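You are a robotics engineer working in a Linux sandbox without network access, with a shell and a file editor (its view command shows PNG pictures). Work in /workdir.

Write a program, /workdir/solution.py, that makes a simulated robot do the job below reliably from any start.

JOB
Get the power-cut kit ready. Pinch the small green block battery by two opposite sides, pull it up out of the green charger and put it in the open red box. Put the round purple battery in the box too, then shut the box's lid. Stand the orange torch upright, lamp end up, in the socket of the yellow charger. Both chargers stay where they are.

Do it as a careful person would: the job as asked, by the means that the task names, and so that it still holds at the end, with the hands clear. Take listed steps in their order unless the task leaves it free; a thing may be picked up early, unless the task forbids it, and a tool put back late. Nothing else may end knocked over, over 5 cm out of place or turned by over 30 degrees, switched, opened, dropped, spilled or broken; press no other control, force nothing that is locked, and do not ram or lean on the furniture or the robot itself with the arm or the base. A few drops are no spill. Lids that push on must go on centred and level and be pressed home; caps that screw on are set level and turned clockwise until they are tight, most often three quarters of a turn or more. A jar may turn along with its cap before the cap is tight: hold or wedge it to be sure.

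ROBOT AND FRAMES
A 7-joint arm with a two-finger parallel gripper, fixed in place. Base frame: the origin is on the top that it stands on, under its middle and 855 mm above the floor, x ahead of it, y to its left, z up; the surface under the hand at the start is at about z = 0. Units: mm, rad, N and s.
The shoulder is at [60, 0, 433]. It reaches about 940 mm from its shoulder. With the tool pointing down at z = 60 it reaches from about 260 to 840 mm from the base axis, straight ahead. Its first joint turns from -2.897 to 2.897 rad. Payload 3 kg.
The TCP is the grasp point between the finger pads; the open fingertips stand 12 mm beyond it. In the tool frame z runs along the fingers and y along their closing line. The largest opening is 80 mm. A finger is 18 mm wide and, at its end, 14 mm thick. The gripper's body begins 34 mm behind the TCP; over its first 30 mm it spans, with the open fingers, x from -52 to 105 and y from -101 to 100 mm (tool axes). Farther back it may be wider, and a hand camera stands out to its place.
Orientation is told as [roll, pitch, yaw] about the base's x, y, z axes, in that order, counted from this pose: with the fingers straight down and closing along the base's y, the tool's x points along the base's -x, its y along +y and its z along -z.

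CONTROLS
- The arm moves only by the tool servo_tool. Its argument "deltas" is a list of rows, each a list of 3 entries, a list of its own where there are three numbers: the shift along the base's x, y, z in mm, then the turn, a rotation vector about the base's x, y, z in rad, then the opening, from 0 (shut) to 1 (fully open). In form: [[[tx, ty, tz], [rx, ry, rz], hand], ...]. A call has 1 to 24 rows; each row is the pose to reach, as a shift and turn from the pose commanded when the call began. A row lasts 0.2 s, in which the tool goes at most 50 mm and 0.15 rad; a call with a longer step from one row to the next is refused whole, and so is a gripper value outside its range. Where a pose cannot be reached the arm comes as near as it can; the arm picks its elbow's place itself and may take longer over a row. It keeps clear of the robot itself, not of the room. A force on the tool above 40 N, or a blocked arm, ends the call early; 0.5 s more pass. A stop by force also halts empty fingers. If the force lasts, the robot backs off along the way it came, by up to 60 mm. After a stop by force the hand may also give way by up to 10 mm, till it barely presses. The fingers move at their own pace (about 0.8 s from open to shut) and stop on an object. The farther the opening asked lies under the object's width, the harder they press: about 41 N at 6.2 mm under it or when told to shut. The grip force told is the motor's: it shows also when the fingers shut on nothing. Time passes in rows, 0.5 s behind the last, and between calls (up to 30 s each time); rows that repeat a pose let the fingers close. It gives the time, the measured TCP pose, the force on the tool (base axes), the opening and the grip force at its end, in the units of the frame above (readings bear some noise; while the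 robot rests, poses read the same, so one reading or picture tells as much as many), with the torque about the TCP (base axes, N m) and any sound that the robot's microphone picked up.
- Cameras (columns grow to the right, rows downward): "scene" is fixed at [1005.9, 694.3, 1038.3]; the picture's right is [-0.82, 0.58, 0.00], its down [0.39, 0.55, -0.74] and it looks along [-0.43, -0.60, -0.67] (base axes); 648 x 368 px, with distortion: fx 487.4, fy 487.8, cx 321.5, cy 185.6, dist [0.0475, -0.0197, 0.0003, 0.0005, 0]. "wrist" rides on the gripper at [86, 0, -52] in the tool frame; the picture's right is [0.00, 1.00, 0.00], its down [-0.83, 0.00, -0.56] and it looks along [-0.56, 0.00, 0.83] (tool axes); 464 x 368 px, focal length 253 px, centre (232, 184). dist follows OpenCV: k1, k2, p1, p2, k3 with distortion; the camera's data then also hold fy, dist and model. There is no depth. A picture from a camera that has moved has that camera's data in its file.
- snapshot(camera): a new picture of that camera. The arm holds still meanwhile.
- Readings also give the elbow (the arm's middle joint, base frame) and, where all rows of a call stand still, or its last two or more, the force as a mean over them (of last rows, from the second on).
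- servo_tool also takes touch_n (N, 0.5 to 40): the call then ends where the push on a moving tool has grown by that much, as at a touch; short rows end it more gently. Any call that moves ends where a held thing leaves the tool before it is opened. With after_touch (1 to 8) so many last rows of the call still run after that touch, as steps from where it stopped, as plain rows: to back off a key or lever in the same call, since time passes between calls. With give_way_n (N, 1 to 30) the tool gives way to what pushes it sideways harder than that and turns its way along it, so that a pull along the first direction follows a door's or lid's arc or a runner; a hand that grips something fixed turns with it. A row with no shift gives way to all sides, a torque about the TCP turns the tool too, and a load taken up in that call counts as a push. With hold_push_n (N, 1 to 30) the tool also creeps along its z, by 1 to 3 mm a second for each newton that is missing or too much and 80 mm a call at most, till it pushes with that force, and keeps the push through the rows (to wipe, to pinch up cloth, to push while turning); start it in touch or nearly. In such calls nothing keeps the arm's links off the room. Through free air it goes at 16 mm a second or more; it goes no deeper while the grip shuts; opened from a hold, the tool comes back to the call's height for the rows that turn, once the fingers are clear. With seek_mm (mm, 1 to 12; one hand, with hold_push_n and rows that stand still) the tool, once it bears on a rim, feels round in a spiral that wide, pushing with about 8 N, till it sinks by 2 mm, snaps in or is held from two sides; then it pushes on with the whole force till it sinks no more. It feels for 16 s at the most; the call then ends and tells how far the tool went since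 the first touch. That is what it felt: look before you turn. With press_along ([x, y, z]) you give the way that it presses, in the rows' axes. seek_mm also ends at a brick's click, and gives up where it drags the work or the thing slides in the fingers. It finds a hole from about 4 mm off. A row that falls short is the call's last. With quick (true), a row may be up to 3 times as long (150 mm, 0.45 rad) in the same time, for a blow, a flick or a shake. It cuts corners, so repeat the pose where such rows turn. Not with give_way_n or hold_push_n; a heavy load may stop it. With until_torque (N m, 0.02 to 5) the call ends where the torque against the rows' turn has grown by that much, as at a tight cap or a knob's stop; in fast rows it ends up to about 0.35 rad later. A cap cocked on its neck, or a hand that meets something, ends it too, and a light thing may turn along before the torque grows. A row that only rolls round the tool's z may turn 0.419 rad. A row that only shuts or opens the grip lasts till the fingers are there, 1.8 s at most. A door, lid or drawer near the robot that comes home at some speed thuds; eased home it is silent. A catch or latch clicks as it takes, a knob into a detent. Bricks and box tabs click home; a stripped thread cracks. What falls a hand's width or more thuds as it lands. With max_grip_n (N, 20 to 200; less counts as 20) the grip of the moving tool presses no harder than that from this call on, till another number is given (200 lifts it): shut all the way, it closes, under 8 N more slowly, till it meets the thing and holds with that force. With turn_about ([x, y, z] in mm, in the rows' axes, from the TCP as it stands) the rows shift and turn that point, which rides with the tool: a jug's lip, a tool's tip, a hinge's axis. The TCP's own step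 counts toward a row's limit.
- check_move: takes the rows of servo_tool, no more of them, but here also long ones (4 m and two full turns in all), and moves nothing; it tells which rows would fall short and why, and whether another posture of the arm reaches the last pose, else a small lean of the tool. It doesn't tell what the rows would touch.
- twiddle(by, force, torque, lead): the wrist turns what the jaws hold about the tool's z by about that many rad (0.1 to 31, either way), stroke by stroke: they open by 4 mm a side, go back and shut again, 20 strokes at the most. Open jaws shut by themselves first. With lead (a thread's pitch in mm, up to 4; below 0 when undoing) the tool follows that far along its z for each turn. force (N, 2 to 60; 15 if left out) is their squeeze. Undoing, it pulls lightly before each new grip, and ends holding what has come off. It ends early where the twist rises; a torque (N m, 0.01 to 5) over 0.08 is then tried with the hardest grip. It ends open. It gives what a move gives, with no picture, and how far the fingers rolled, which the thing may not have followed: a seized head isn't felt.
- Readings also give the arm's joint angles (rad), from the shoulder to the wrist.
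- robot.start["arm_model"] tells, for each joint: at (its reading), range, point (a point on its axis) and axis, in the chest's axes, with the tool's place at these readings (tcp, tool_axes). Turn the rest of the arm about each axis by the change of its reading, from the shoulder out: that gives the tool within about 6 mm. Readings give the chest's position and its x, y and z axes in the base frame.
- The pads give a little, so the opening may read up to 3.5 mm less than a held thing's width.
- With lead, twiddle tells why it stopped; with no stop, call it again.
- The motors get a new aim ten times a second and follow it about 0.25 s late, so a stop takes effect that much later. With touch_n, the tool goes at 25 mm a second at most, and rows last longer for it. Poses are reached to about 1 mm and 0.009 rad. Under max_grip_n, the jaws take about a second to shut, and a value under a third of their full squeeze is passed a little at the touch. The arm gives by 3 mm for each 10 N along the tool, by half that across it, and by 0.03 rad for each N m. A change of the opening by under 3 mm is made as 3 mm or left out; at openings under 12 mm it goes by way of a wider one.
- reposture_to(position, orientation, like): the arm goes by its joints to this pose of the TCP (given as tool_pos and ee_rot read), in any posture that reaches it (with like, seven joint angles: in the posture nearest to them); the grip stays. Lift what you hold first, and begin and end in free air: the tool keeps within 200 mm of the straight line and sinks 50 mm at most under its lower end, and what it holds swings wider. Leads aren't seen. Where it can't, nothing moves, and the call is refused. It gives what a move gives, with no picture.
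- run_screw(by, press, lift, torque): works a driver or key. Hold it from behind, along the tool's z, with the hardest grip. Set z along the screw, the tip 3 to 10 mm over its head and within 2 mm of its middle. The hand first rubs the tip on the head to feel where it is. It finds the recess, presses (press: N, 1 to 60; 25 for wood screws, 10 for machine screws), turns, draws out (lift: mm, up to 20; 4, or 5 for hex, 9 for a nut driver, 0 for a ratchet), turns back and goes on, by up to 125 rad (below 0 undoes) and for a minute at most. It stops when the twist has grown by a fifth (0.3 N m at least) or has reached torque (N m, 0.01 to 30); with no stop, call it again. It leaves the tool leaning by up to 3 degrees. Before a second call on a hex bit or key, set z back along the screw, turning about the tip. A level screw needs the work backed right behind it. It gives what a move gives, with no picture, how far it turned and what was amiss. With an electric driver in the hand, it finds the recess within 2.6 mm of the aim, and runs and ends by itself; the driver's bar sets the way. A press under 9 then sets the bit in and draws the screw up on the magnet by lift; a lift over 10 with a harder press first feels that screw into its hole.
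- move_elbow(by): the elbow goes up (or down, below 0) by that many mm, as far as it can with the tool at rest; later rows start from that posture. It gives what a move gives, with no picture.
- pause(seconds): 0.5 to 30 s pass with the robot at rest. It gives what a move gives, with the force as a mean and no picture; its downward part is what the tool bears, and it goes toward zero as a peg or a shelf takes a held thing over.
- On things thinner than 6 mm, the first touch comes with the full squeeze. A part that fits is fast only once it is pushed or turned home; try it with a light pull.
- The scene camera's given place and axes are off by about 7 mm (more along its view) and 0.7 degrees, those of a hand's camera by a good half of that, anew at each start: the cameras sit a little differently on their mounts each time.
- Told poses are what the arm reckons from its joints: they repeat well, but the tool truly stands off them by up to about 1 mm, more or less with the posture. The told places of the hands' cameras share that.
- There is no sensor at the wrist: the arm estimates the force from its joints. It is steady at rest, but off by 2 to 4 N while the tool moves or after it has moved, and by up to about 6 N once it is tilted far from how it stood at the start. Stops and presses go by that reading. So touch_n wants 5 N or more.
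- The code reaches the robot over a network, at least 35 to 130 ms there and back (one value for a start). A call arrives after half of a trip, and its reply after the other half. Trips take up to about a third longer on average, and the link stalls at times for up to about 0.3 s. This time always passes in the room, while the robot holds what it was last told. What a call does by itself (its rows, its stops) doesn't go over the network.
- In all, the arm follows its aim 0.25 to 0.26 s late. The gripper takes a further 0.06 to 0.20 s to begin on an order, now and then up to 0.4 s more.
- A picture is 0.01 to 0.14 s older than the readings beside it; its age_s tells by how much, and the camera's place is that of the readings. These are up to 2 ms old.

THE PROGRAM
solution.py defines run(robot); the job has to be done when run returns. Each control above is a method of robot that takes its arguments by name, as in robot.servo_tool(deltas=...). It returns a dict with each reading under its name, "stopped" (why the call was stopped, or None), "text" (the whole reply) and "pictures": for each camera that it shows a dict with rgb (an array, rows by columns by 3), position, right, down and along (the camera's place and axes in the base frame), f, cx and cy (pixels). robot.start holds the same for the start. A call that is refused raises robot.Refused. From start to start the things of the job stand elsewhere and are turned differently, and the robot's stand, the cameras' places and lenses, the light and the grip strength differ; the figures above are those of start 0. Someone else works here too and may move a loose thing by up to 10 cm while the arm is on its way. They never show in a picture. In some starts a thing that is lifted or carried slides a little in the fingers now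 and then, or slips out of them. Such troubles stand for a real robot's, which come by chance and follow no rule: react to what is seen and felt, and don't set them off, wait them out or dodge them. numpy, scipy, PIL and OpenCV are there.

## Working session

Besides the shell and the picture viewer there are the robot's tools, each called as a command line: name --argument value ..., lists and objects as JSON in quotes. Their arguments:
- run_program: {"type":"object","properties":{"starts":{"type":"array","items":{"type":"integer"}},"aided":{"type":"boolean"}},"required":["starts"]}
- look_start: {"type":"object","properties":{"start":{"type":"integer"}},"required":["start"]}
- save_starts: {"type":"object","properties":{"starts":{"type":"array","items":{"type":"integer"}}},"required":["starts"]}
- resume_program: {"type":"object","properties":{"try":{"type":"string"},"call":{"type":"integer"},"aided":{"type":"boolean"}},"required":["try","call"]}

Start 0 reads:
clock: 0.0
tool_pos: [502.6, -87.9, 374.6]
ee_rot: [0.0, 0.0, 0.0]
wrist_force: [0.0, 0.0, 0.0]
torque: [0.0, 0.0, 0.0]
gripper_width: 80.0
grip_force: 0.1
joint angles: [0.086, -0.223, -0.278, 2.468, -0.077, 0.892, -0.136]
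elbow: [69.0, -22.1, 758.9]
chest position: [0.1, 0.1, 433.0]
chest axes: [[1.0, -0.0002, 0.0], [0.0002, 1.0, 0.0], [0.0, 0.0, 1.0]]
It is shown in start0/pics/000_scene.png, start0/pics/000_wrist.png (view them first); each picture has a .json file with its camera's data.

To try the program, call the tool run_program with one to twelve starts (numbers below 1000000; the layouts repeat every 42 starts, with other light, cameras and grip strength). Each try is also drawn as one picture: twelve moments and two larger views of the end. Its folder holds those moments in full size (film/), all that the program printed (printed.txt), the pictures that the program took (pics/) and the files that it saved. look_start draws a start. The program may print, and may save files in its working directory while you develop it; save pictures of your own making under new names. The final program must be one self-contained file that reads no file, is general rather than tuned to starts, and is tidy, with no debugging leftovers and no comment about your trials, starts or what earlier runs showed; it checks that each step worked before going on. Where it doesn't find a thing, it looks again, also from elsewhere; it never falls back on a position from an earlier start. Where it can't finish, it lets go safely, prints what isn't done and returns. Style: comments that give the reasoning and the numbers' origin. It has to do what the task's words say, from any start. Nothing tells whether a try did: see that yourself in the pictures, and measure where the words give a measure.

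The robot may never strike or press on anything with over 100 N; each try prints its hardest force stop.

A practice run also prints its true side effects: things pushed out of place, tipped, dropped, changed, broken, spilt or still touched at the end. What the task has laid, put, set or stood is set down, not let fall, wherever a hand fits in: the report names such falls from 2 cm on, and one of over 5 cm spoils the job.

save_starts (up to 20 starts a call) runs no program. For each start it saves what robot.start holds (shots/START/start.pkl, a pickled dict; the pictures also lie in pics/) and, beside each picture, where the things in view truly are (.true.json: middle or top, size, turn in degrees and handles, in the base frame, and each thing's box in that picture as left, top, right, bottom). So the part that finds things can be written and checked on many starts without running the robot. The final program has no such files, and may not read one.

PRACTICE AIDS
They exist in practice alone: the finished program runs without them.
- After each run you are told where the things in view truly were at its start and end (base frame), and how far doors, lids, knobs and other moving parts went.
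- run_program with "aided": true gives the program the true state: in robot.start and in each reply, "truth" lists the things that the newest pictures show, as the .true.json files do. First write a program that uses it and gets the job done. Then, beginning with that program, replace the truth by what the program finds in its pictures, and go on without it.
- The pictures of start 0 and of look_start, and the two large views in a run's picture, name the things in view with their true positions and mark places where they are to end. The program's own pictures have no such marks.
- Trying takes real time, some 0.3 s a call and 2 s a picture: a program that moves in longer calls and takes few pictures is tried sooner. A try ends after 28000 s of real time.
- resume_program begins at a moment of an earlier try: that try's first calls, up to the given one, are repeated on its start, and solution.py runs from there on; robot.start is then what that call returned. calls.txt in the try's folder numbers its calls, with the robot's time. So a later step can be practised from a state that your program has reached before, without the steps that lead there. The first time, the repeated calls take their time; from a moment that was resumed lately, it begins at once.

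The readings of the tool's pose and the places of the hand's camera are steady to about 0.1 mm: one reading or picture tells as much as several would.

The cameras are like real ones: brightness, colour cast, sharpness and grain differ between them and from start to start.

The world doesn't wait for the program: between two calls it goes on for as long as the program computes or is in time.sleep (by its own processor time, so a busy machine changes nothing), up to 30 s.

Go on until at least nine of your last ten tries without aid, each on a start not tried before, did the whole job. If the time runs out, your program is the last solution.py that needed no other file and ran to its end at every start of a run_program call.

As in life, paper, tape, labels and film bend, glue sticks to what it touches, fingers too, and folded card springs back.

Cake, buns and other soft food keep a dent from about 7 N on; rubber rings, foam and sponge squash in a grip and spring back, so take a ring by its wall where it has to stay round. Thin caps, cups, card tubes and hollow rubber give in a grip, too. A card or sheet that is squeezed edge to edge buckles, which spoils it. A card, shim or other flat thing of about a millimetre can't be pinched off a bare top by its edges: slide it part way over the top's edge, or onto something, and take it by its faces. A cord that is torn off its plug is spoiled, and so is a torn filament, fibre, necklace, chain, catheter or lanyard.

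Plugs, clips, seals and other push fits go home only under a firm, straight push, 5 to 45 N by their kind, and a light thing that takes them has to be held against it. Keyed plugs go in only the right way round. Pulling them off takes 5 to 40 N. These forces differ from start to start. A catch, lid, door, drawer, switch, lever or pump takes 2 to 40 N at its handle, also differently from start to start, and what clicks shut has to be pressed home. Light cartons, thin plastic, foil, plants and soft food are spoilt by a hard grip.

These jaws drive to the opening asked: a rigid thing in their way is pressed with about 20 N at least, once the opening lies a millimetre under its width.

```bash
cd /workdir; ls -laR . | head -50; cat start0/pics/*.json; nproc; free -g; python3 -c "import cv2, scipy, numpy; print(cv2.__version__, scipy.__version__, numpy.__version__)"; pip list 2>/dev/null
```

```text
.:
total 16
drwxr-xr-x  4 agent agent 4096 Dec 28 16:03 .
drwxr-xr-x 22 root  root  4096 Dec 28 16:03 ..
drwxr-xr-x  2 agent agent 4096 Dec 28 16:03 pics
drwxr-xr-x  3 agent agent 4096 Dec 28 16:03 start0

./pics:
total 8
drwxr-xr-x 2 agent agent 4096 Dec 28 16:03 .
drwxr-xr-x 4 agent agent 4096 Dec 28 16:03 ..

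./start0:
total 12
drwxr-xr-x 3 agent agent 4096 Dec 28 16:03 .
drwxr-xr-x 4 agent agent 4096 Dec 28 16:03 ..
drwxr-xr-x 2 agent agent 4096 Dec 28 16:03 pics

./start0/pics:
total 708
drwxr-xr-x 2 agent agent   4096 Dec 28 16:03 .
drwxr-xr-x 3 agent agent   4096 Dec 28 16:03 ..
-rw-r--r-- 1 agent agent    274 Jan  1  1970 000_scene.json
-rw-r--r-- 1 agent agent 418393 Jan  1  1970 000_scene.png
-rw-r--r-- 1 agent agent    191 Jan  1  1970 000_wrist.json
-rw-r--r-- 1 agent agent 284277 Jan  1  1970 000_wrist.png
{"position": [1005.9, 694.3, 1038.3], "right": [-0.8178, 0.5755, 0.0], "down": [0.3877, 0.551, -0.7389], "along": [-0.4252, -0.6043, -0.6738], "f": 487.4, "cx": 321.5, "cy": 185.6, "fy": 487.8, "dist": [0.0475, -0.0197, 0.0003, 0.0005, 0], "model": "radial", "age_s": 0.116}{"position": [417.5, -88.5, 427.6], "right": [0.001, 1.0, 0.0026], "down": [0.8274, -0.0023, 0.5616], "along": [0.5616, 0.0016, -0.8274], "f": 253.0, "cx": 232.0, "cy": 184.0, "age_s": 0.094}2
               total        used        free      shared  buff/cache   available
Mem:               3           0           3           0           0           3
Swap:              0           0           0
4.12.0 1.16.1 2.3.5
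```

View /workdir/start0/pics/000_scene.png

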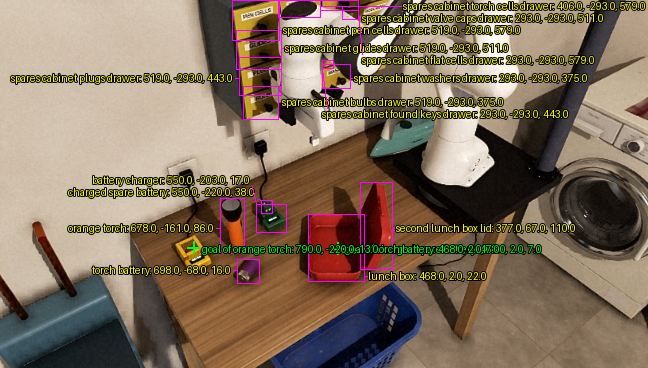

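View /workdir/start0/pics/000_wrist.png

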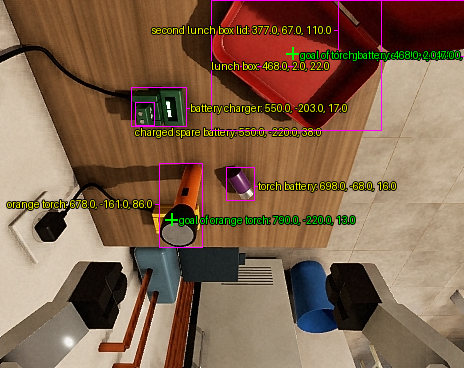

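save_starts --starts '[0,1,2,3,4,5,6,7,8,9,10,11,12,13,14,15,16,17,18,19]'

```text
shots/0: start.pkl, pics/000_scene.true.json, pics/000_wrist.true.json
shots/1: start.pkl, pics/000_scene.true.json, pics/000_wrist.true.json
shots/2: start.pkl, pics/000_scene.true.json, pics/000_wrist.true.json
shots/3: start.pkl, pics/000_scene.true.json, pics/000_wrist.true.json
shots/4: start.pkl, pics/000_scene.true.json, pics/000_wrist.true.json
shots/5: start.pkl, pics/000_scene.true.json, pics/000_wrist.true.json
shots/6: start.pkl, pics/000_scene.true.json, pics/000_wrist.true.json
shots/7: start.pkl, pics/000_scene.true.json, pics/000_wrist.true.json
shots/8: start.pkl, pics/000_scene.true.json, pics/000_wrist.true.json
shots/9: start.pkl, pics/000_scene.true.json, pics/000_wrist.true.json
shots/10: start.pkl, pics/000_scene.true.json, pics/000_wrist.true.json
shots/11: start.pkl, pics/000_scene.true.json, pics/000_wrist.true.json
shots/12: start.pkl, pics/000_scene.true.json, pics/000_wrist.true.json
shots/13: start.pkl, pics/000_scene.true.json, pics/000_wrist.true.json
shots/14: start.pkl, pics/000_scene.true.json, pics/000_wrist.true.json
shots/15: start.pkl, pics/000_scene.true.json, pics/000_wrist.true.json
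shots/16: start.pkl, pics/000_scene.true.json, pics/000_wrist.true.json
shots/17: start.pkl, pics/000_scene.true.json, pics/000_wrist.true.json
shots/18: start.pkl, pics/000_scene.true.json, pics/000_wrist.true.json
shots/19: start.pkl, pics/000_scene.true.json, pics/000_wrist.true.json
```

```bash
cd /workdir; ls -R shots/0; cat shots/0/pics/000_scene.true.json; echo; python3 -c "
import pickle
s=pickle.load(open('shots/0/start.pkl','rb'))
for k,v in s.items():
    if k=='pictures':
        for c,p in v.items(): print(c,{a:(b if a!='rgb' else b.shape) for a,b in p.items()})
    else: print(k,v)
"
```

```text
shots/0:
pics
start.pkl

shots/0/pics:
000_scene.json
000_scene.png
000_scene.true.json
000_wrist.json
000_wrist.png
000_wrist.true.json
{"time_s": 0.0, "things": [{"name": "charged spare battery", "centre": [550.0, -220.0, 38.0], "size": [26.0, 17.0, 49.0], "yaw": 180.0, "tilt": 0, "foot_top_z": [13.0, 62.0], "box": [261, 200, 272, 213]}, {"name": "lunch box", "centre": [468.0, 2.0, 22.0], "size": [210.0, 138.0, 43.0], "yaw": 55.0, "tilt": 0, "foot_top_z": [0.0, 43.0], "box": [308, 214, 364, 281]}, {"name": "torch battery", "centre": [698.0, -68.0, 16.0], "size": [32.0, 59.0, 32.0], "yaw": -61.0, "tilt": 0, "foot_top_z": [0.0, 32.0], "box": [237, 259, 259, 283]}, {"name": "second lunch box lid", "centre": [377.0, 67.0, 110.0], "handles": [[375.0, 68.0, 181.0]], "moves": "turns", "axis": [-0.58, -0.82, 0.0], "pivot": [410.0, 43.0, 45.0], "now": 105.0, "shut_open": [0.0, 105.0], "box": [360, 182, 392, 269]}, {"name": "orange torch", "centre": [678.0, -161.0, 86.0], "size": [52.0, 52.0, 172.0], "yaw": -91.0, "tilt": 0, "foot_top_z": [0.0, 172.0], "box": [220, 198, 244, 253]}, {"name": "torch charger cradle", "top": [790.0, -220.0, 13.0], "size": [37.0, 37.0], "yaw":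 180.0}, {"name": "spares cabinet bulbs drawer", "centre": [519.0, -293.0, 375.0], "handles": [[519.0, -210.0, 373.0]], "moves": "slides", "axis": [0.0, 1.0, 0.0], "now": 0.0, "shut_open": [0.0, 120.0], "box": [243, 86, 278, 119]}, {"name": "spares cabinet plugs drawer", "centre": [519.0, -293.0, 443.0], "handles": [[519.0, -210.0, 441.0]], "moves": "slides", "axis": [0.0, 1.0, 0.0], "now": 0.0, "shut_open": [0.0, 120.0], "box": [239, 57, 281, 95]}, {"name": "spares cabinet glides drawer", "centre": [519.0, -293.0, 511.0], "handles": [[519.0, -210.0, 509.0]], "moves": "slides", "axis": [0.0, 1.0, 0.0], "now": 0.0, "shut_open": [0.0, 120.0], "box": [236, 30, 281, 69]}, {"name": "spares cabinet pen cells drawer", "centre": [519.0, -293.0, 579.0], "handles": [[519.0, -210.0, 577.0]], "moves": "slides", "axis": [0.0, 1.0, 0.0], "now": 0.0, "shut_open": [0.0, 120.0], "box": [232, 0, 279, 40]}, {"name": "spares cabinet washers drawer", "centre": [293.0, -293.0, 375.0], "handles": [[293.0, -210.0, 373.0]], "moves": "slides", "axis": [0.0, 1.0, 0.0], "now": 0.0, "shut_open": [0.0, 120.0], "box": [322, 64, 350, 88]}, {"name": "spares cabinet found keys drawer", "centre": [293.0, -293.0, 443.0], "handles": [[293.0, -210.0, 441.0]], "moves": "slides", "axis": [0.0, 1.0, 0.0], "now": 0.0, "shut_open": [0.0, 120.0], "box": [322, 60, 333, 68]}, {"name": "spares cabinet torch cells drawer", "centre": [406.0, -293.0, 579.0], "handles": [[406.0, -210.0, 577.0]], "moves": "slides", "axis": [0.0, 1.0, 0.0], "now": 0.0, "shut_open": [0.0, 120.0], "box": [278, 0, 320, 17]}, {"name": "spares cabinet valve caps drawer", "centre": [293.0, -293.0, 511.0], "handles": [[293.0, -210.0, 509.0]], "moves": "slides", "axis": [0.0, 1.0, 0.0], "now": 0.0, "shut_open": [0.0, 120.0], "box": [342, 6, 358, 19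]}, {"name": "spares cabinet flat cells drawer", "centre": [293.0, -293.0, 579.0], "handles": [[293.0, -210.0, 577.0]], "moves": "slides", "axis": [0.0, 1.0, 0.0], "now": 0.0, "shut_open": [0.0, 120.0], "box": [320, 0, 358, 10]}, {"name": "battery charger", "centre": [550.0, -203.0, 17.0], "size": [60.0, 75.0, 34.0], "yaw": 180.0, "tilt": 0, "foot_top_z": [0.0, 34.0], "box": [256, 204, 286, 232]}]}
stopped None
text clock: 0.0
tool_pos: [502.6, -87.9, 374.6]
ee_rot: [0.0, 0.0, 0.0]
wrist_force: [0.0, 0.0, 0.0]
torque: [0.0, 0.0, 0.0]
gripper_width: 80.0
grip_force: 0.1
joint angles: [0.086, -0.223, -0.278, 2.468, -0.077, 0.892, -0.136]
elbow: [69.0, -22.1, 758.9]
chest position: [0.1, 0.1, 433.0]
chest axes: [[1.0, -0.0002, 0.0], [0.0002, 1.0, 0.0], [0.0, 0.0, 1.0]]
clock 0.0
tool_pos [502.6, -87.9, 374.6]
ee_rot [0.0, 0.0, 0.0]
wrist_force [0.0, 0.0, 0.0]
torque [0.0, 0.0, 0.0]
gripper_width 80.0
grip_force 0.1
joint angles [0.086, -0.223, -0.278, 2.468, -0.077, 0.892, -0.136]
elbow [69.0, -22.1, 758.9]
chest position [0.1, 0.1, 433.0]
chest axes [[1.0, -0.0002, 0.0], [0.0002, 1.0, 0.0], [0.0, 0.0, 1.0]]
scene {'position': array([1005.9,  694.3, 1038.3]), 'right': array([-0.8178,  0.5755,  0.    ]), 'down': array([ 0.3877,  0.551 , -0.7389]), 'along': array([-0.4252, -0.6043, -0.6738]), 'f': 487.4, 'cx': 321.5, 'cy': 185.6, 'fy': 487.8, 'dist': array([ 0.0475, -0.0197,  0.0003,  0.0005,  0.    ]), 'model': 'radial', 'age_s': 0.116, 'rgb': (368, 648, 3)}
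wrist {'position': array([417.5, -88.5, 427.6]), 'right': array([0.001 , 1.    , 0.0026]), 'down': array([ 0.8274, -0.0023,  0.5616]), 'along': array([ 0.5616,  0.0016, -0.8274]), 'f': 253.0, 'cx': 232.0, 'cy': 184.0, 'age_s': 0.094, 'rgb': (368, 464, 3)}
arm_model {'at': [0.085, -0.2241, -0.27733, 2.4672, -0.07732, 0.89151, -0.13683], 'range': [[-2.86234, 2.86234], [-1.72788, 1.72788], [-2.86234, 2.86234], [0.10472, 3.03687], [-2.86234, 2.86234], [-0.57596, 3.12414], [-3.64774, 2.07694]], 'point': [[60.0, 0.0, 0.0], [60.0, 0.0, 0.0], [-10.0, -6.0, 308.1], [69.1, -21.9, 325.8], [415.4, -76.0, 148.6], [415.4, -76.0, 148.6], [502.6, -88.0, 41.6]], 'axis': [[0.0, 0.0, 1.0], [-0.0849, 0.9964, 0.0], [-0.2214, -0.0189, 0.975], [0.1844, 0.981, 0.0608], [0.7709, -0.106, -0.6281], [0.1368, 0.9906, 0.0007], [0.0002, 0.0007, -1.0]], 'slides': [False, False, False, False, False, False, False], 'tcp': [502.6, -87.9, -58.4], 'tool_axes': [[-1.0, 0.0003, -0.0002], [0.0003, 1.0, 0.0007], [0.0002, 0.0007, -1.0]]}
```

save_starts --starts '[20,21,22,23,24,25,26,27,28,29,30,31,32,33,34,35,36,37,38,39]'

```text
shots/20: start.pkl, pics/000_scene.true.json, pics/000_wrist.true.json
shots/21: start.pkl, pics/000_scene.true.json, pics/000_wrist.true.json
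shots/22: start.pkl, pics/000_scene.true.json, pics/000_wrist.true.json
shots/23: start.pkl, pics/000_scene.true.json, pics/000_wrist.true.json
shots/24: start.pkl, pics/000_scene.true.json, pics/000_wrist.true.json
shots/25: start.pkl, pics/000_scene.true.json, pics/000_wrist.true.json
shots/26: start.pkl, pics/000_scene.true.json, pics/000_wrist.true.json
shots/27: start.pkl, pics/000_scene.true.json, pics/000_wrist.true.json
shots/28: start.pkl, pics/000_scene.true.json, pics/000_wrist.true.json
shots/29: start.pkl, pics/000_scene.true.json, pics/000_wrist.true.json
shots/30: start.pkl, pics/000_scene.true.json, pics/000_wrist.true.json
shots/31: start.pkl, pics/000_scene.true.json, pics/000_wrist.true.json
shots/32: start.pkl, pics/000_scene.true.json, pics/000_wrist.true.json
shots/33: start.pkl, pics/000_scene.true.json, pics/000_wrist.true.json
shots/34: start.pkl, pics/000_scene.true.json, pics/000_wrist.true.json
shots/35: start.pkl, pics/000_scene.true.json, pics/000_wrist.true.json
shots/36: start.pkl, pics/000_scene.true.json, pics/000_wrist.true.json
shots/37: start.pkl, pics/000_scene.true.json, pics/000_wrist.true.json
shots/38: start.pkl, pics/000_scene.true.json, pics/000_wrist.true.json
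shots/39: start.pkl, pics/000_scene.true.json, pics/000_wrist.true.json
```

save_starts --starts '[40,41,42,43,44,45]'

```text
shots/40: start.pkl, pics/000_scene.true.json, pics/000_wrist.true.json
shots/41: start.pkl, pics/000_scene.true.json, pics/000_wrist.true.json
shots/42: start.pkl, pics/000_scene.true.json, pics/000_wrist.true.json
shots/43: start.pkl, pics/000_scene.true.json, pics/000_wrist.true.json
shots/44: start.pkl, pics/000_scene.true.json, pics/000_wrist.true.json
shots/45: start.pkl, pics/000_scene.true.json, pics/000_wrist.true.json
```

```bash
cd /workdir; mkdir -p dev; cat > dev/common.py <<'E'
import pickle, json, numpy as np, cv2, glob, os
def load(s):
    d=pickle.load(open(f'/workdir/shots/{s}/start.pkl','rb'))
    t={}
    for c in ('scene','wrist'):
        for th in json.load(open(f'/workdir/shots/{s}/pics/000_{c}.true.json'))['things']:
            t.setdefault(th['name'],th)
    return d,t
E
cd dev; python3 -c "
from common import *
for s in range(46):
    d,t=load(s)
    print(s,'tool',d['tool_pos'],d['ee_rot'],'cam',d['scene']['position'],d['scene']['f'],d['scene']['rgb'].shape,d['wrist']['f'],d['wrist']['rgb'].shape, 'dist' in d['wrist'])
    for n,th in t.items():
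        if 'drawer' in n: continue
        print('    ',n,{k:v for k,v in th.items() if k not in('name','box','moves','shut_open','foot_top_z')})
" > layouts.txt; head -100 layouts.txt
```

```text
Traceback (most recent call last):
  File "<string>", line 5, in <module>
    print(s,'tool',d['tool_pos'],d['ee_rot'],'cam',d['scene']['position'],d['scene']['f'],d['scene']['rgb'].shape,d['wrist']['f'],d['wrist']['rgb'].shape, 'dist' in d['wrist'])
                                                   ~^^^^^^^^^
KeyError: 'scene'
```

```bash
cd /workdir/dev; python3 -c "
from common import *
for s in range(46):
    d,t=load(s)
    P=d['pictures']
    print(s,'tool',d['tool_pos'],d['ee_rot'],'cam',P['scene']['position'],P['scene']['f'],P['scene']['rgb'].shape,P['wrist']['f'],P['wrist']['rgb'].shape, 'dist' in P['wrist'])
    for n,th in t.items():
        if 'drawer' in n: continue
        print('    ',n,' '.join(f'{k}={v}' for k,v in th.items() if k not in('name','box','moves','shut_open','foot_top_z')).replace('.0',''))
" > layouts.txt; head -72 layouts.txt
```

```text
0 tool [502.6, -87.9, 374.6] [0.0, 0.0, 0.0] cam [1005.9  694.3 1038.3] 487.4 (368, 648, 3) 253.0 (368, 464, 3) False
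     charged spare battery centre=[550, -220, 38] size=[26, 17, 49] yaw=180 tilt=0
     lunch box centre=[468, 2, 22] size=[210, 138, 43] yaw=55 tilt=0
     torch battery centre=[698, -68, 16] size=[32, 59, 32] yaw=-61 tilt=0
     second lunch box lid centre=[377, 67, 110] handles=[[375, 68, 181]] axis=[-0.58, -0.82, 0] pivot=[410, 43, 45] now=105
     orange torch centre=[678, -161, 86] size=[52, 52, 172] yaw=-91 tilt=0
     torch charger cradle top=[790, -220, 13] size=[37, 37] yaw=180
     battery charger centre=[550, -203, 17] size=[60, 75, 34] yaw=180 tilt=0
1 tool [485.2, -12.1, 374.5] [0.0, 0.0, 0.0] cam [-56.6 873.5 894.3] 487.4 (368, 648, 3) 253.0 (368, 464, 3) False
     charged spare battery centre=[550, -170, 38] size=[26, 17, 49] yaw=-180 tilt=0
     lunch box centre=[490, 54, 22] size=[210, 138, 43] yaw=42 tilt=0
     torch battery centre=[769, 32, 16] size=[32, 59, 32] yaw=-58 tilt=0
     second lunch box lid centre=[414, 136, 110] handles=[[413, 138, 181]] axis=[-0.74, -0.68, 0] pivot=[442, 106, 45] now=105
     orange torch centre=[684, 172, 86] size=[52, 52, 172] yaw=149 tilt=0
     torch charger cradle top=[790, -170, 13] size=[37, 37] yaw=-180
2 tool [692.6, -50.7, 340.3] [0.0, 0.0, 0.0] cam [ 30.3 517.  708.4] 486.4 (368, 648, 3) 253.0 (368, 464, 3) False
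     charged spare battery centre=[550, -220, 38] size=[26, 17, 49] yaw=-180 tilt=0
     lunch box centre=[479, 37, 22] size=[210, 138, 43] yaw=-46 tilt=0
     torch battery centre=[641, -119, 16] size=[32, 59, 32] yaw=-15 tilt=0
     second lunch box lid centre=[560, 114, 110] handles=[[561, 116, 181]] axis=[-0.69, 0.72, 0] pivot=[530, 86, 45] now=105
     orange torch centre=[739, 30, 86] size=[52, 52, 172] yaw=-76 tilt=0
     torch charger cradle top=[790, -220, 13] size=[37, 37] yaw=-180
     torch charger centre=[790, -203, 17] size=[60, 92, 34] yaw=-180 tilt=0
     battery charger centre=[550, -203, 17] size=[60, 75, 34] yaw=-180 tilt=0
     torch charger plug centre=[710, -388, 125] size=[36, 40, 43] yaw=-180 tilt=90
     torch charger cord centre=[737, -335, 22] corners=[[790, -250, 8], [790, -250, 8], [705, -374, 25], [712, -377, 81]] top_z=95
3 tool [694.3, -2.8, 340.0] [0.0, 0.0, 0.0] cam [371.3 913.1 957.6] 487.4 (368, 648, 3) 253.0 (368, 464, 3) False
     charged spare battery centre=[600, -170, 38] size=[26, 17, 49] yaw=-180 tilt=0
     lunch box centre=[535, 83, 22] size=[210, 138, 43] yaw=-5 tilt=0
     torch battery centre=[737, 17, 16] size=[32, 59, 32] yaw=89 tilt=0
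     second lunch box lid centre=[545, 194, 110] handles=[[546, 196, 181]] axis=[-1, 09, 0] pivot=[542, 154, 45] now=105
     orange torch centre=[915, -42, 86] size=[52, 52, 172] yaw=18 tilt=0
     torch charger cradle top=[840, -170, 13] size=[37, 37] yaw=-180
     battery charger centre=[600, -153, 17] size=[60, 75, 34] yaw=-180 tilt=0
     torch charger centre=[840, -153, 17] size=[60, 92, 34] yaw=-180 tilt=0
     torch charger plug centre=[760, -338, 125] size=[36, 40, 43] yaw=-180 tilt=90
4 tool [694.4, -7.5, 339.5] [0.0, 0.0, 0.0] cam [187.9 621.7 759. ] 487.4 (368, 648, 3) 253.0 (368, 464, 3) False
     charged spare battery centre=[600, -170, 38] size=[26, 17, 49] yaw=-180 tilt=0
     lunch box centre=[467, 74, 22] size=[210, 138, 43] yaw=26 tilt=0
     torch battery centre=[741, 20, 16] size=[32, 59, 32] yaw=-31 tilt=0
     second lunch box lid centre=[418, 174, 110] handles=[[417, 176, 181]] axis=[-0.9, -0.44, 0] pivot=[436, 138, 45] now=105
     orange torch centre=[666, -47, 86] size=[52, 52, 172] yaw=87 tilt=0
     torch charger cradle top=[840, -170, 13] size=[37, 37] yaw=-180
     battery charger centre=[600, -153, 17] size=[60, 75, 34] yaw=-180 tilt=0
     torch charger centre=[840, -153, 17] size=[60, 92, 34] yaw=-180 tilt=0
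     torch charger plug centre=[760, -338, 125] size=[36, 40, 43] yaw=-180 tilt=90
     battery charger plug centre=[520, -338, 125] size=[36, 40, 43] yaw=-180 tilt=90
     torch charger cord centre=[787, -285, 22] corners=[[840, -200, 8], [840, -200, 8], [755, -324, 25], [762, -327, 81]] top_z=95
5 tool [489.9, 265.0, 403.3] [0.0, 0.0, 0.0] cam [ 173.5 1004.9  826.2] 487.4 (368, 648, 3) 253.0 (368, 464, 3) False
     charged spare battery centre=[600, -220, 38] size=[26, 17, 49] yaw=180 tilt=0
     lunch box centre=[524, 34, 22] size=[210, 138, 43] yaw=-71 tilt=0
     torch battery centre=[747, 2, 16] size=[32, 59, 32] yaw=-94 tilt=0
     second lunch box lid centre=[630, 70, 110] handles=[[632, 71, 181]] axis=[-0.33, 0.95, 0] pivot=[591, 57, 45] now=105
     orange torch centre=[909, 3, 86] size=[52, 52, 172] yaw=168 tilt=0
     torch charger cradle top=[840, -220, 13] size=[37, 37] yaw=180
6 tool [482.0, -53.6, 329.4] [0.0, 0.0, 0.0] cam [ 679.8 1000.7  925.8] 487.4 (368, 648, 3) 253.0 (368, 464, 3) False
     charged spare battery centre=[600, -170, 38] size=[26, 17, 49] yaw=180 tilt=0
     lunch box centre=[451, 30, 22] size=[210, 138, 43] yaw=80 tilt=0
     torch battery centre=[681, -130, 16] size=[32, 59, 32] yaw=-69 tilt=0
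     second lunch box lid centre=[341, 49, 110] handles=[[339, 49, 181]] axis=[-0.17, -0.99, 0] pivot=[381, 42, 45] now=105
     orange torch centre=[741, -44, 86] size=[52, 52, 172] yaw=-82 tilt=0
     torch charger cradle top=[840, -170, 13] size=[37, 37] yaw=180
7 tool [688.7, -88.1, 340.0] [0.002, -0.002, 0.0] cam [ 491.9 1169.9 1254.2] 487.4 (368, 648, 3) 253.0 (368, 464, 3) False
     charged spare battery centre=[550, -220, 38] size=[26, 17, 49] yaw=-180 tilt=0
     lunch box centre=[432, -28, 22] size=[210, 138, 43] yaw=-31 tilt=0
     torch battery centre=[593, -43, 16] size=[32, 59, 32] yaw=-3 tilt=0
     second lunch box lid centre=[490, 68, 110] handles=[[491, 70, 181]] axis=[-0.86, 0.52, 0] pivot=[469, 33, 45] now=105
     orange torch centre=[792, -45, 86] size=[52, 52, 172] yaw=-1 tilt=0
     torch charger cradle top=[790, -220, 13] size=[37, 37] yaw=-180
     torch charger centre=[790, -203, 17] size=[60, 92, 34] yaw=-180 tilt=0
     torch charger plug centre=[710, -388, 125] size=[36, 40, 43] yaw=-180 tilt=90
     battery charger centre=[550, -203, 17] size=[60, 75, 34] yaw=-180 tilt=0
```

```bash
cd /workdir/dev; python3 -c "
from common import *
for s in range(46):
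    d,t=load(s)
    def g(n,k='centre'):
        if n not in t: return '   --   '
        th=t[n]; return str([int(x) for x in th.get(k,[0,0])[:2]]).replace(' ','')+'y%d'%th.get('yaw',0)+('T%d'%th['tilt'] if th.get('tilt') else '')
    lid=t.get('second lunch box lid',{})
    dr=[ (th['centre'],th['handles']) for n,th in t.items() if 'drawer' in n]
    print(s,'tool',[int(x) for x in d['tool_pos']],'9V',g('charged spare battery'),'box',g('lunch box'),lid.get('now'),'D',g('torch battery'),'torch',g('orange torch'),'cr',g('torch charger cradle','top'), 'drw',(min(c[0][0] for c in dr),max(c[0][0] for c in dr),dr[0][1][0][1],min(c[0][2] for c in dr)) if dr else None, [n for n in t if 'drawer' not in n and 'charger' not in n and n not in('charged spare battery','lunch box','torch battery','orange torch','second lunch box lid')])
import collections
c=collections.Counter()
for s in range(46):
    d,t=load(s)
    for n,th in t.items():
        if 'drawer' not in n: c[n,str(th.get('size'))]+=1
print(c)
"
python3 -c "
from common import *
for k in range(0,48,12):
    ims=[]
    for s in range(k,k+12):
        im=cv2.cvtColor(load(min(s,45))[0]['pictures']['scene']['rgb'],cv2.COLOR_RGB2BGR).copy()
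        cv2.putText(im,str(s),(5,20),0,0.7,(0,255,255),2); ims.append(im)
    cv2.imwrite(f'm_scene{k}.png',np.vstack([np.hstack(ims[i:i+3]) for i in range(0,12,3)]))
    ims=[]
    for s in range(k,k+12):
        im=cv2.cvtColor(load(min(s,45))[0]['pictures']['wrist']['rgb'],cv2.COLOR_RGB2BGR).copy()
        cv2.putText(im,str(s),(5,20),0,0.7,(0,255,255),2); ims.append(im)
    cv2.imwrite(f'm_wrist{k}.png',np.vstack([np.hstack(ims[i:i+4]) for i in range(0,12,4)]))
"
```

```text
0 tool [502, -87, 374] 9V [550,-220]y180 box [468,2]y55 105.0 D [698,-68]y-61 torch [678,-161]y-91 cr [790,-220]y180 drw (293.0, 519.0, -210.0, 375.0) []
1 tool [485, -12, 374] 9V [550,-170]y-180 box [490,54]y42 105.0 D [769,32]y-58 torch [684,172]y149 cr [790,-170]y-180 drw (294.0, 520.0, -160.0, 375.0) []
2 tool [692, -50, 340] 9V [550,-220]y-180 box [479,37]y-46 105.0 D [641,-119]y-15 torch [739,30]y-76 cr [790,-220]y-180 drw (407.0, 520.0, -210.0, 375.0) []
3 tool [694, -2, 340] 9V [600,-170]y-180 box [535,83]y-5 105.0 D [737,17]y89 torch [915,-42]y18 cr [840,-170]y-180 drw (457.0, 570.0, -160.0, 375.0) []
4 tool [694, -7, 339] 9V [600,-170]y-180 box [467,74]y26 105.0 D [741,20]y-31 torch [666,-47]y87 cr [840,-170]y-180 drw (344.0, 570.0, -160.0, 375.0) []
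5 tool [489, 265, 403] 9V [600,-220]y180 box [524,34]y-71 105.0 D [747,2]y-94 torch [909,3]y168 cr [840,-220]y180 drw None []
6 tool [482, -53, 329] 9V [600,-170]y180 box [451,30]y80 105.0 D [681,-130]y-69 torch [741,-44]y-82 cr [840,-170]y180 drw (230.0, 569.0, -160.0, 375.0) []
7 tool [688, -88, 340] 9V [550,-220]y-180 box [432,-28]y-31 105.0 D [593,-43]y-3 torch [792,-45]y-1 cr [790,-220]y-180 drw (407.0, 520.0, -210.0, 375.0) []
8 tool [442, 40, 375] 9V [550,-220]y180 box [462,39]y-70 105.0 D [614,-36]y-44 torch [809,69]y11 cr [790,-220]y180 drw (293.0, 519.0, -210.0, 375.0) []
9 tool [644, -188, 319] 9V [550,-220]y180 box [434,41]y13 105.0 D [634,-142]y42 torch [597,1]y-82 cr [790,-220]y180 drw (406.0, 519.0, -210.0, 375.0) []
10 tool [378, 271, 367] 9V [500,-220]y180 box [360,-12]y-19 105.0 D [609,-36]y-71 torch [665,-187]y179 cr [740,-220]y180 drw None []
11 tool [545, 27, 317] 9V [550,-220]y180 box [470,52]y-59 105.0 D [682,-101]y53 torch [840,12]y40 cr [790,-220]y180 drw (293.0, 519.0, -210.0, 375.0) []
12 tool [491, 42, 384] 9V [600,-170]y180 box [519,125]y-161 105.0 D [742,-127]y-9 torch [880,25]y95 cr [840,-170]y180 drw (230.0, 569.0, -160.0, 375.0) []
13 tool [481, -60, 335] 9V [600,-220]y180 box [473,-48]y-23 105.0 D [719,-183]y-128 torch [927,74]y4 cr [840,-220]y180 drw (230.0, 569.0, -210.0, 375.0) []
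14 tool [489, 79, 368] 9V [550,-220]y180 box [471,56]y-72 105.0 D [739,-38]y-42 torch [652,56]y-46 cr [790,-220]y180 drw (293.0, 519.0, -210.0, 375.0) []
15 tool [319, -104, 425] 9V [600,-220]y180 box [465,-41]y151 105.0 D [735,-180]y15 torch [897,100]y-121 cr [840,-220]y180 drw (230.0, 569.0, -210.0, 375.0) []
16 tool [463, 314, 323] 9V [600,-220]y180 box [473,-51]y-176 105.0 D [710,-107]y-140 torch [781,84]y-107 cr [840,-220]y180 drw None []
17 tool [435, 133, 365] 9V [550,-220]y180 box [404,10]y-14 105.0 D [644,-128]y-142 torch [825,9]y145 cr [790,-220]y180 drw (293.0, 519.0, -210.0, 375.0) []
18 tool [431, 101, 391] 9V [550,-220]y180 box [405,66]y-151 105.0 D [613,-14]y-158 torch [807,22]y123 cr [790,-220]y180 drw (293.0, 519.0, -210.0, 375.0) []
19 tool [483, 88, 355] 9V [550,-220]y180 box [432,66]y30 105.0 D [697,-59]y8 torch [812,-61]y137 cr [790,-220]y180 drw (293.0, 519.0, -210.0, 375.0) []
20 tool [424, 147, 409] 9V [550,-170]y180 box [438,98]y162 105.0 D [587,-42]y63 torch [834,-6]y-162 cr [790,-170]y180 drw (293.0, 519.0, -160.0, 375.0) []
21 tool [436, 338, 358] 9V [550,-220]y180 box [459,-7]y81 105.0 D [772,-39]y145 torch [736,70]y-96 cr [790,-220]y180 drw None []
22 tool [436, 277, 423] 9V [550,-220]y180 box [438,-28]y-174 105.0 D [634,-115]y-73 torch [805,-41]y106 cr [790,-220]y180 drw None []
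23 tool [488, 107, 316] 9V [550,-220]y-180 box [417,28]y-49 105.0 D [665,-42]y136 torch [795,94]y-179 cr [790,-220]y-180 drw (294.0, 520.0, -210.0, 375.0) []
24 tool [461, 67, 337] 9V [600,-170]y180 box [502,125]y164 105.0 D [689,-31]y91 torch [913,-14]y102 cr [840,-170]y180 drw (230.0, 569.0, -160.0, 375.0) []
25 tool [457, 324, 326] 9V [550,-220]y180 box [489,81]y-8 105.0 D [652,-23]y-64 torch [825,-78]y27 cr [790,-220]y180 drw None []
26 tool [694, 0, 339] 9V [600,-170]y-180 box [492,100]y-83 105.0 D [819,-36]y-88 torch [899,-23]y24 cr [840,-170]y-180 drw (344.0, 570.0, -160.0, 375.0) []
27 tool [509, 200, 372] 9V [500,-170]y180 box [443,118]y90 105.0 D [640,-52]y114 torch [807,-5]y-152 cr [740,-170]y180 drw (469.0, 469.0, -160.0, 375.0) []
28 tool [461, 261, 381] 9V [600,-220]y180 box [453,3]y-74 105.0 D [636,-114]y-97 torch [808,111]y158 cr [840,-220]y180 drw None []
29 tool [419, 302, 368] 9V [550,-170]y-180 box [413,110]y-44 105.0 D [702,38]y55 torch [682,-130]y-107 cr [790,-170]y-180 drw None []
30 tool [469, 261, 380] 9V [550,-220]y-180 box [423,9]y-102 105.0 D [654,-127]y31 torch [668,120]y80 cr [790,-220]y-180 drw None []
31 tool [691, -67, 339] 9V [600,-220]y-180 box [533,22]y-131 105.0 D [704,-136]y-9 torch [827,-48]y114 cr [840,-220]y-180 drw (344.0, 570.0, -210.0, 375.0) []
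32 tool [479, -8, 355] 9V [500,-220]y180 box [352,47]y-78 105.0 D [588,-125]y-178 torch [697,65]y59 cr [740,-220]y180 drw (243.0, 469.0, -210.0, 375.0) []
33 tool [688, -84, 339] 9V [500,-220]y-180 box [434,40]y-134 105.0 D [721,-112]y123 torch [634,-181]y-128 cr [740,-220]y-180 drw (357.0, 470.0, -210.0, 375.0) []
34 tool [456, 49, 384] 9V [550,-220]y180 box [469,-5]y-25 105.0 D [768,-88]y-64 torch [826,71]y58 cr [790,-220]y180 drw (180.0, 519.0, -210.0, 375.0) []
35 tool [154, 504, 340] 9V [220,550]y-90 box [50,404]y176 105.0 D [141,687]y-102 torch [7,615]y-112 cr [220,790]y-90 drw (293.0, 293.0, 520.0, 375.0) []
36 tool [476, 94, 329] 9V [550,-220]y180 box [459,74]y165 105.0 D [696,-165]y-109 torch [727,113]y14 cr [790,-220]y180 drw (293.0, 519.0, -210.0, 375.0) []
37 tool [433, 217, 356] 9V [550,-220]y180 box [495,26]y-12 105.0 D [676,-99]y-26 torch [576,-104]y-88 cr [790,-220]y180 drw None []
38 tool [516, -60, 363] 9V [550,-220]y180 box [434,-15]y-111 105.0 D [588,-80]y78 torch [629,71]y-122 cr [790,-220]y180 drw (293.0, 519.0, -210.0, 375.0) []
39 tool [434, 215, 379] 9V [550,-220]y180 box [434,65]y156 105.0 D [572,-79]y-111 torch [658,-187]y-39 cr [790,-220]y180 drw None []
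40 tool [429, 355, 349] 9V [550,-220]y180 box [402,27]y15 105.0 D [717,-108]y-7 torch [752,11]y14 cr [790,-220]y180 drw None []
41 tool [484, 30, 415] 9V [550,-170]y180 box [481,118]y-23 105.0 D [686,-40]y71 torch [658,169]y-140 cr [790,-170]y180 drw (180.0, 519.0, -160.0, 375.0) []
42 tool [687, -89, 339] 9V [550,-220]y-180 box [468,2]y55 105.0 D [698,-68]y-61 torch [678,-161]y-91 cr [790,-220]y-180 drw (407.0, 520.0, -210.0, 375.0) []
43 tool [694, 11, 339] 9V [550,-170]y-180 box [490,54]y42 105.0 D [769,32]y-58 torch [684,172]y149 cr [790,-170]y-180 drw (407.0, 520.0, -160.0, 375.0) []
44 tool [692, -50, 339] 9V [550,-220]y-180 box [479,37]y-46 105.0 D [641,-119]y-15 torch [739,30]y-76 cr [790,-220]y-180 drw (407.0, 520.0, -210.0, 375.0) []
45 tool [694, -1, 339] 9V [600,-170]y-180 box [535,83]y-5 105.0 D [737,17]y89 torch [915,-42]y18 cr [840,-170]y-180 drw (344.0, 570.0, -160.0, 375.0) []
Counter({('charged spare battery', '[26.0, 17.0, 49.0]'): 46, ('lunch box', '[210.0, 138.0, 43.0]'): 46, ('torch battery', '[32.0, 59.0, 32.0]'): 46, ('second lunch box lid', 'None'): 46, ('orange torch', '[52.0, 52.0, 172.0]'): 46, ('torch charger cradle', '[37.0, 37.0]'): 46, ('battery charger', '[60.0, 75.0, 34.0]'): 19, ('torch charger plug', '[36.0, 40.0, 43.0]'): 12, ('torch charger', '[60.0, 92.0, 34.0]'): 11, ('torch charger cord', 'None'): 7, ('battery charger plug', '[36.0, 40.0, 43.0]'): 7, ('battery charger cord', 'None'): 3})
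```

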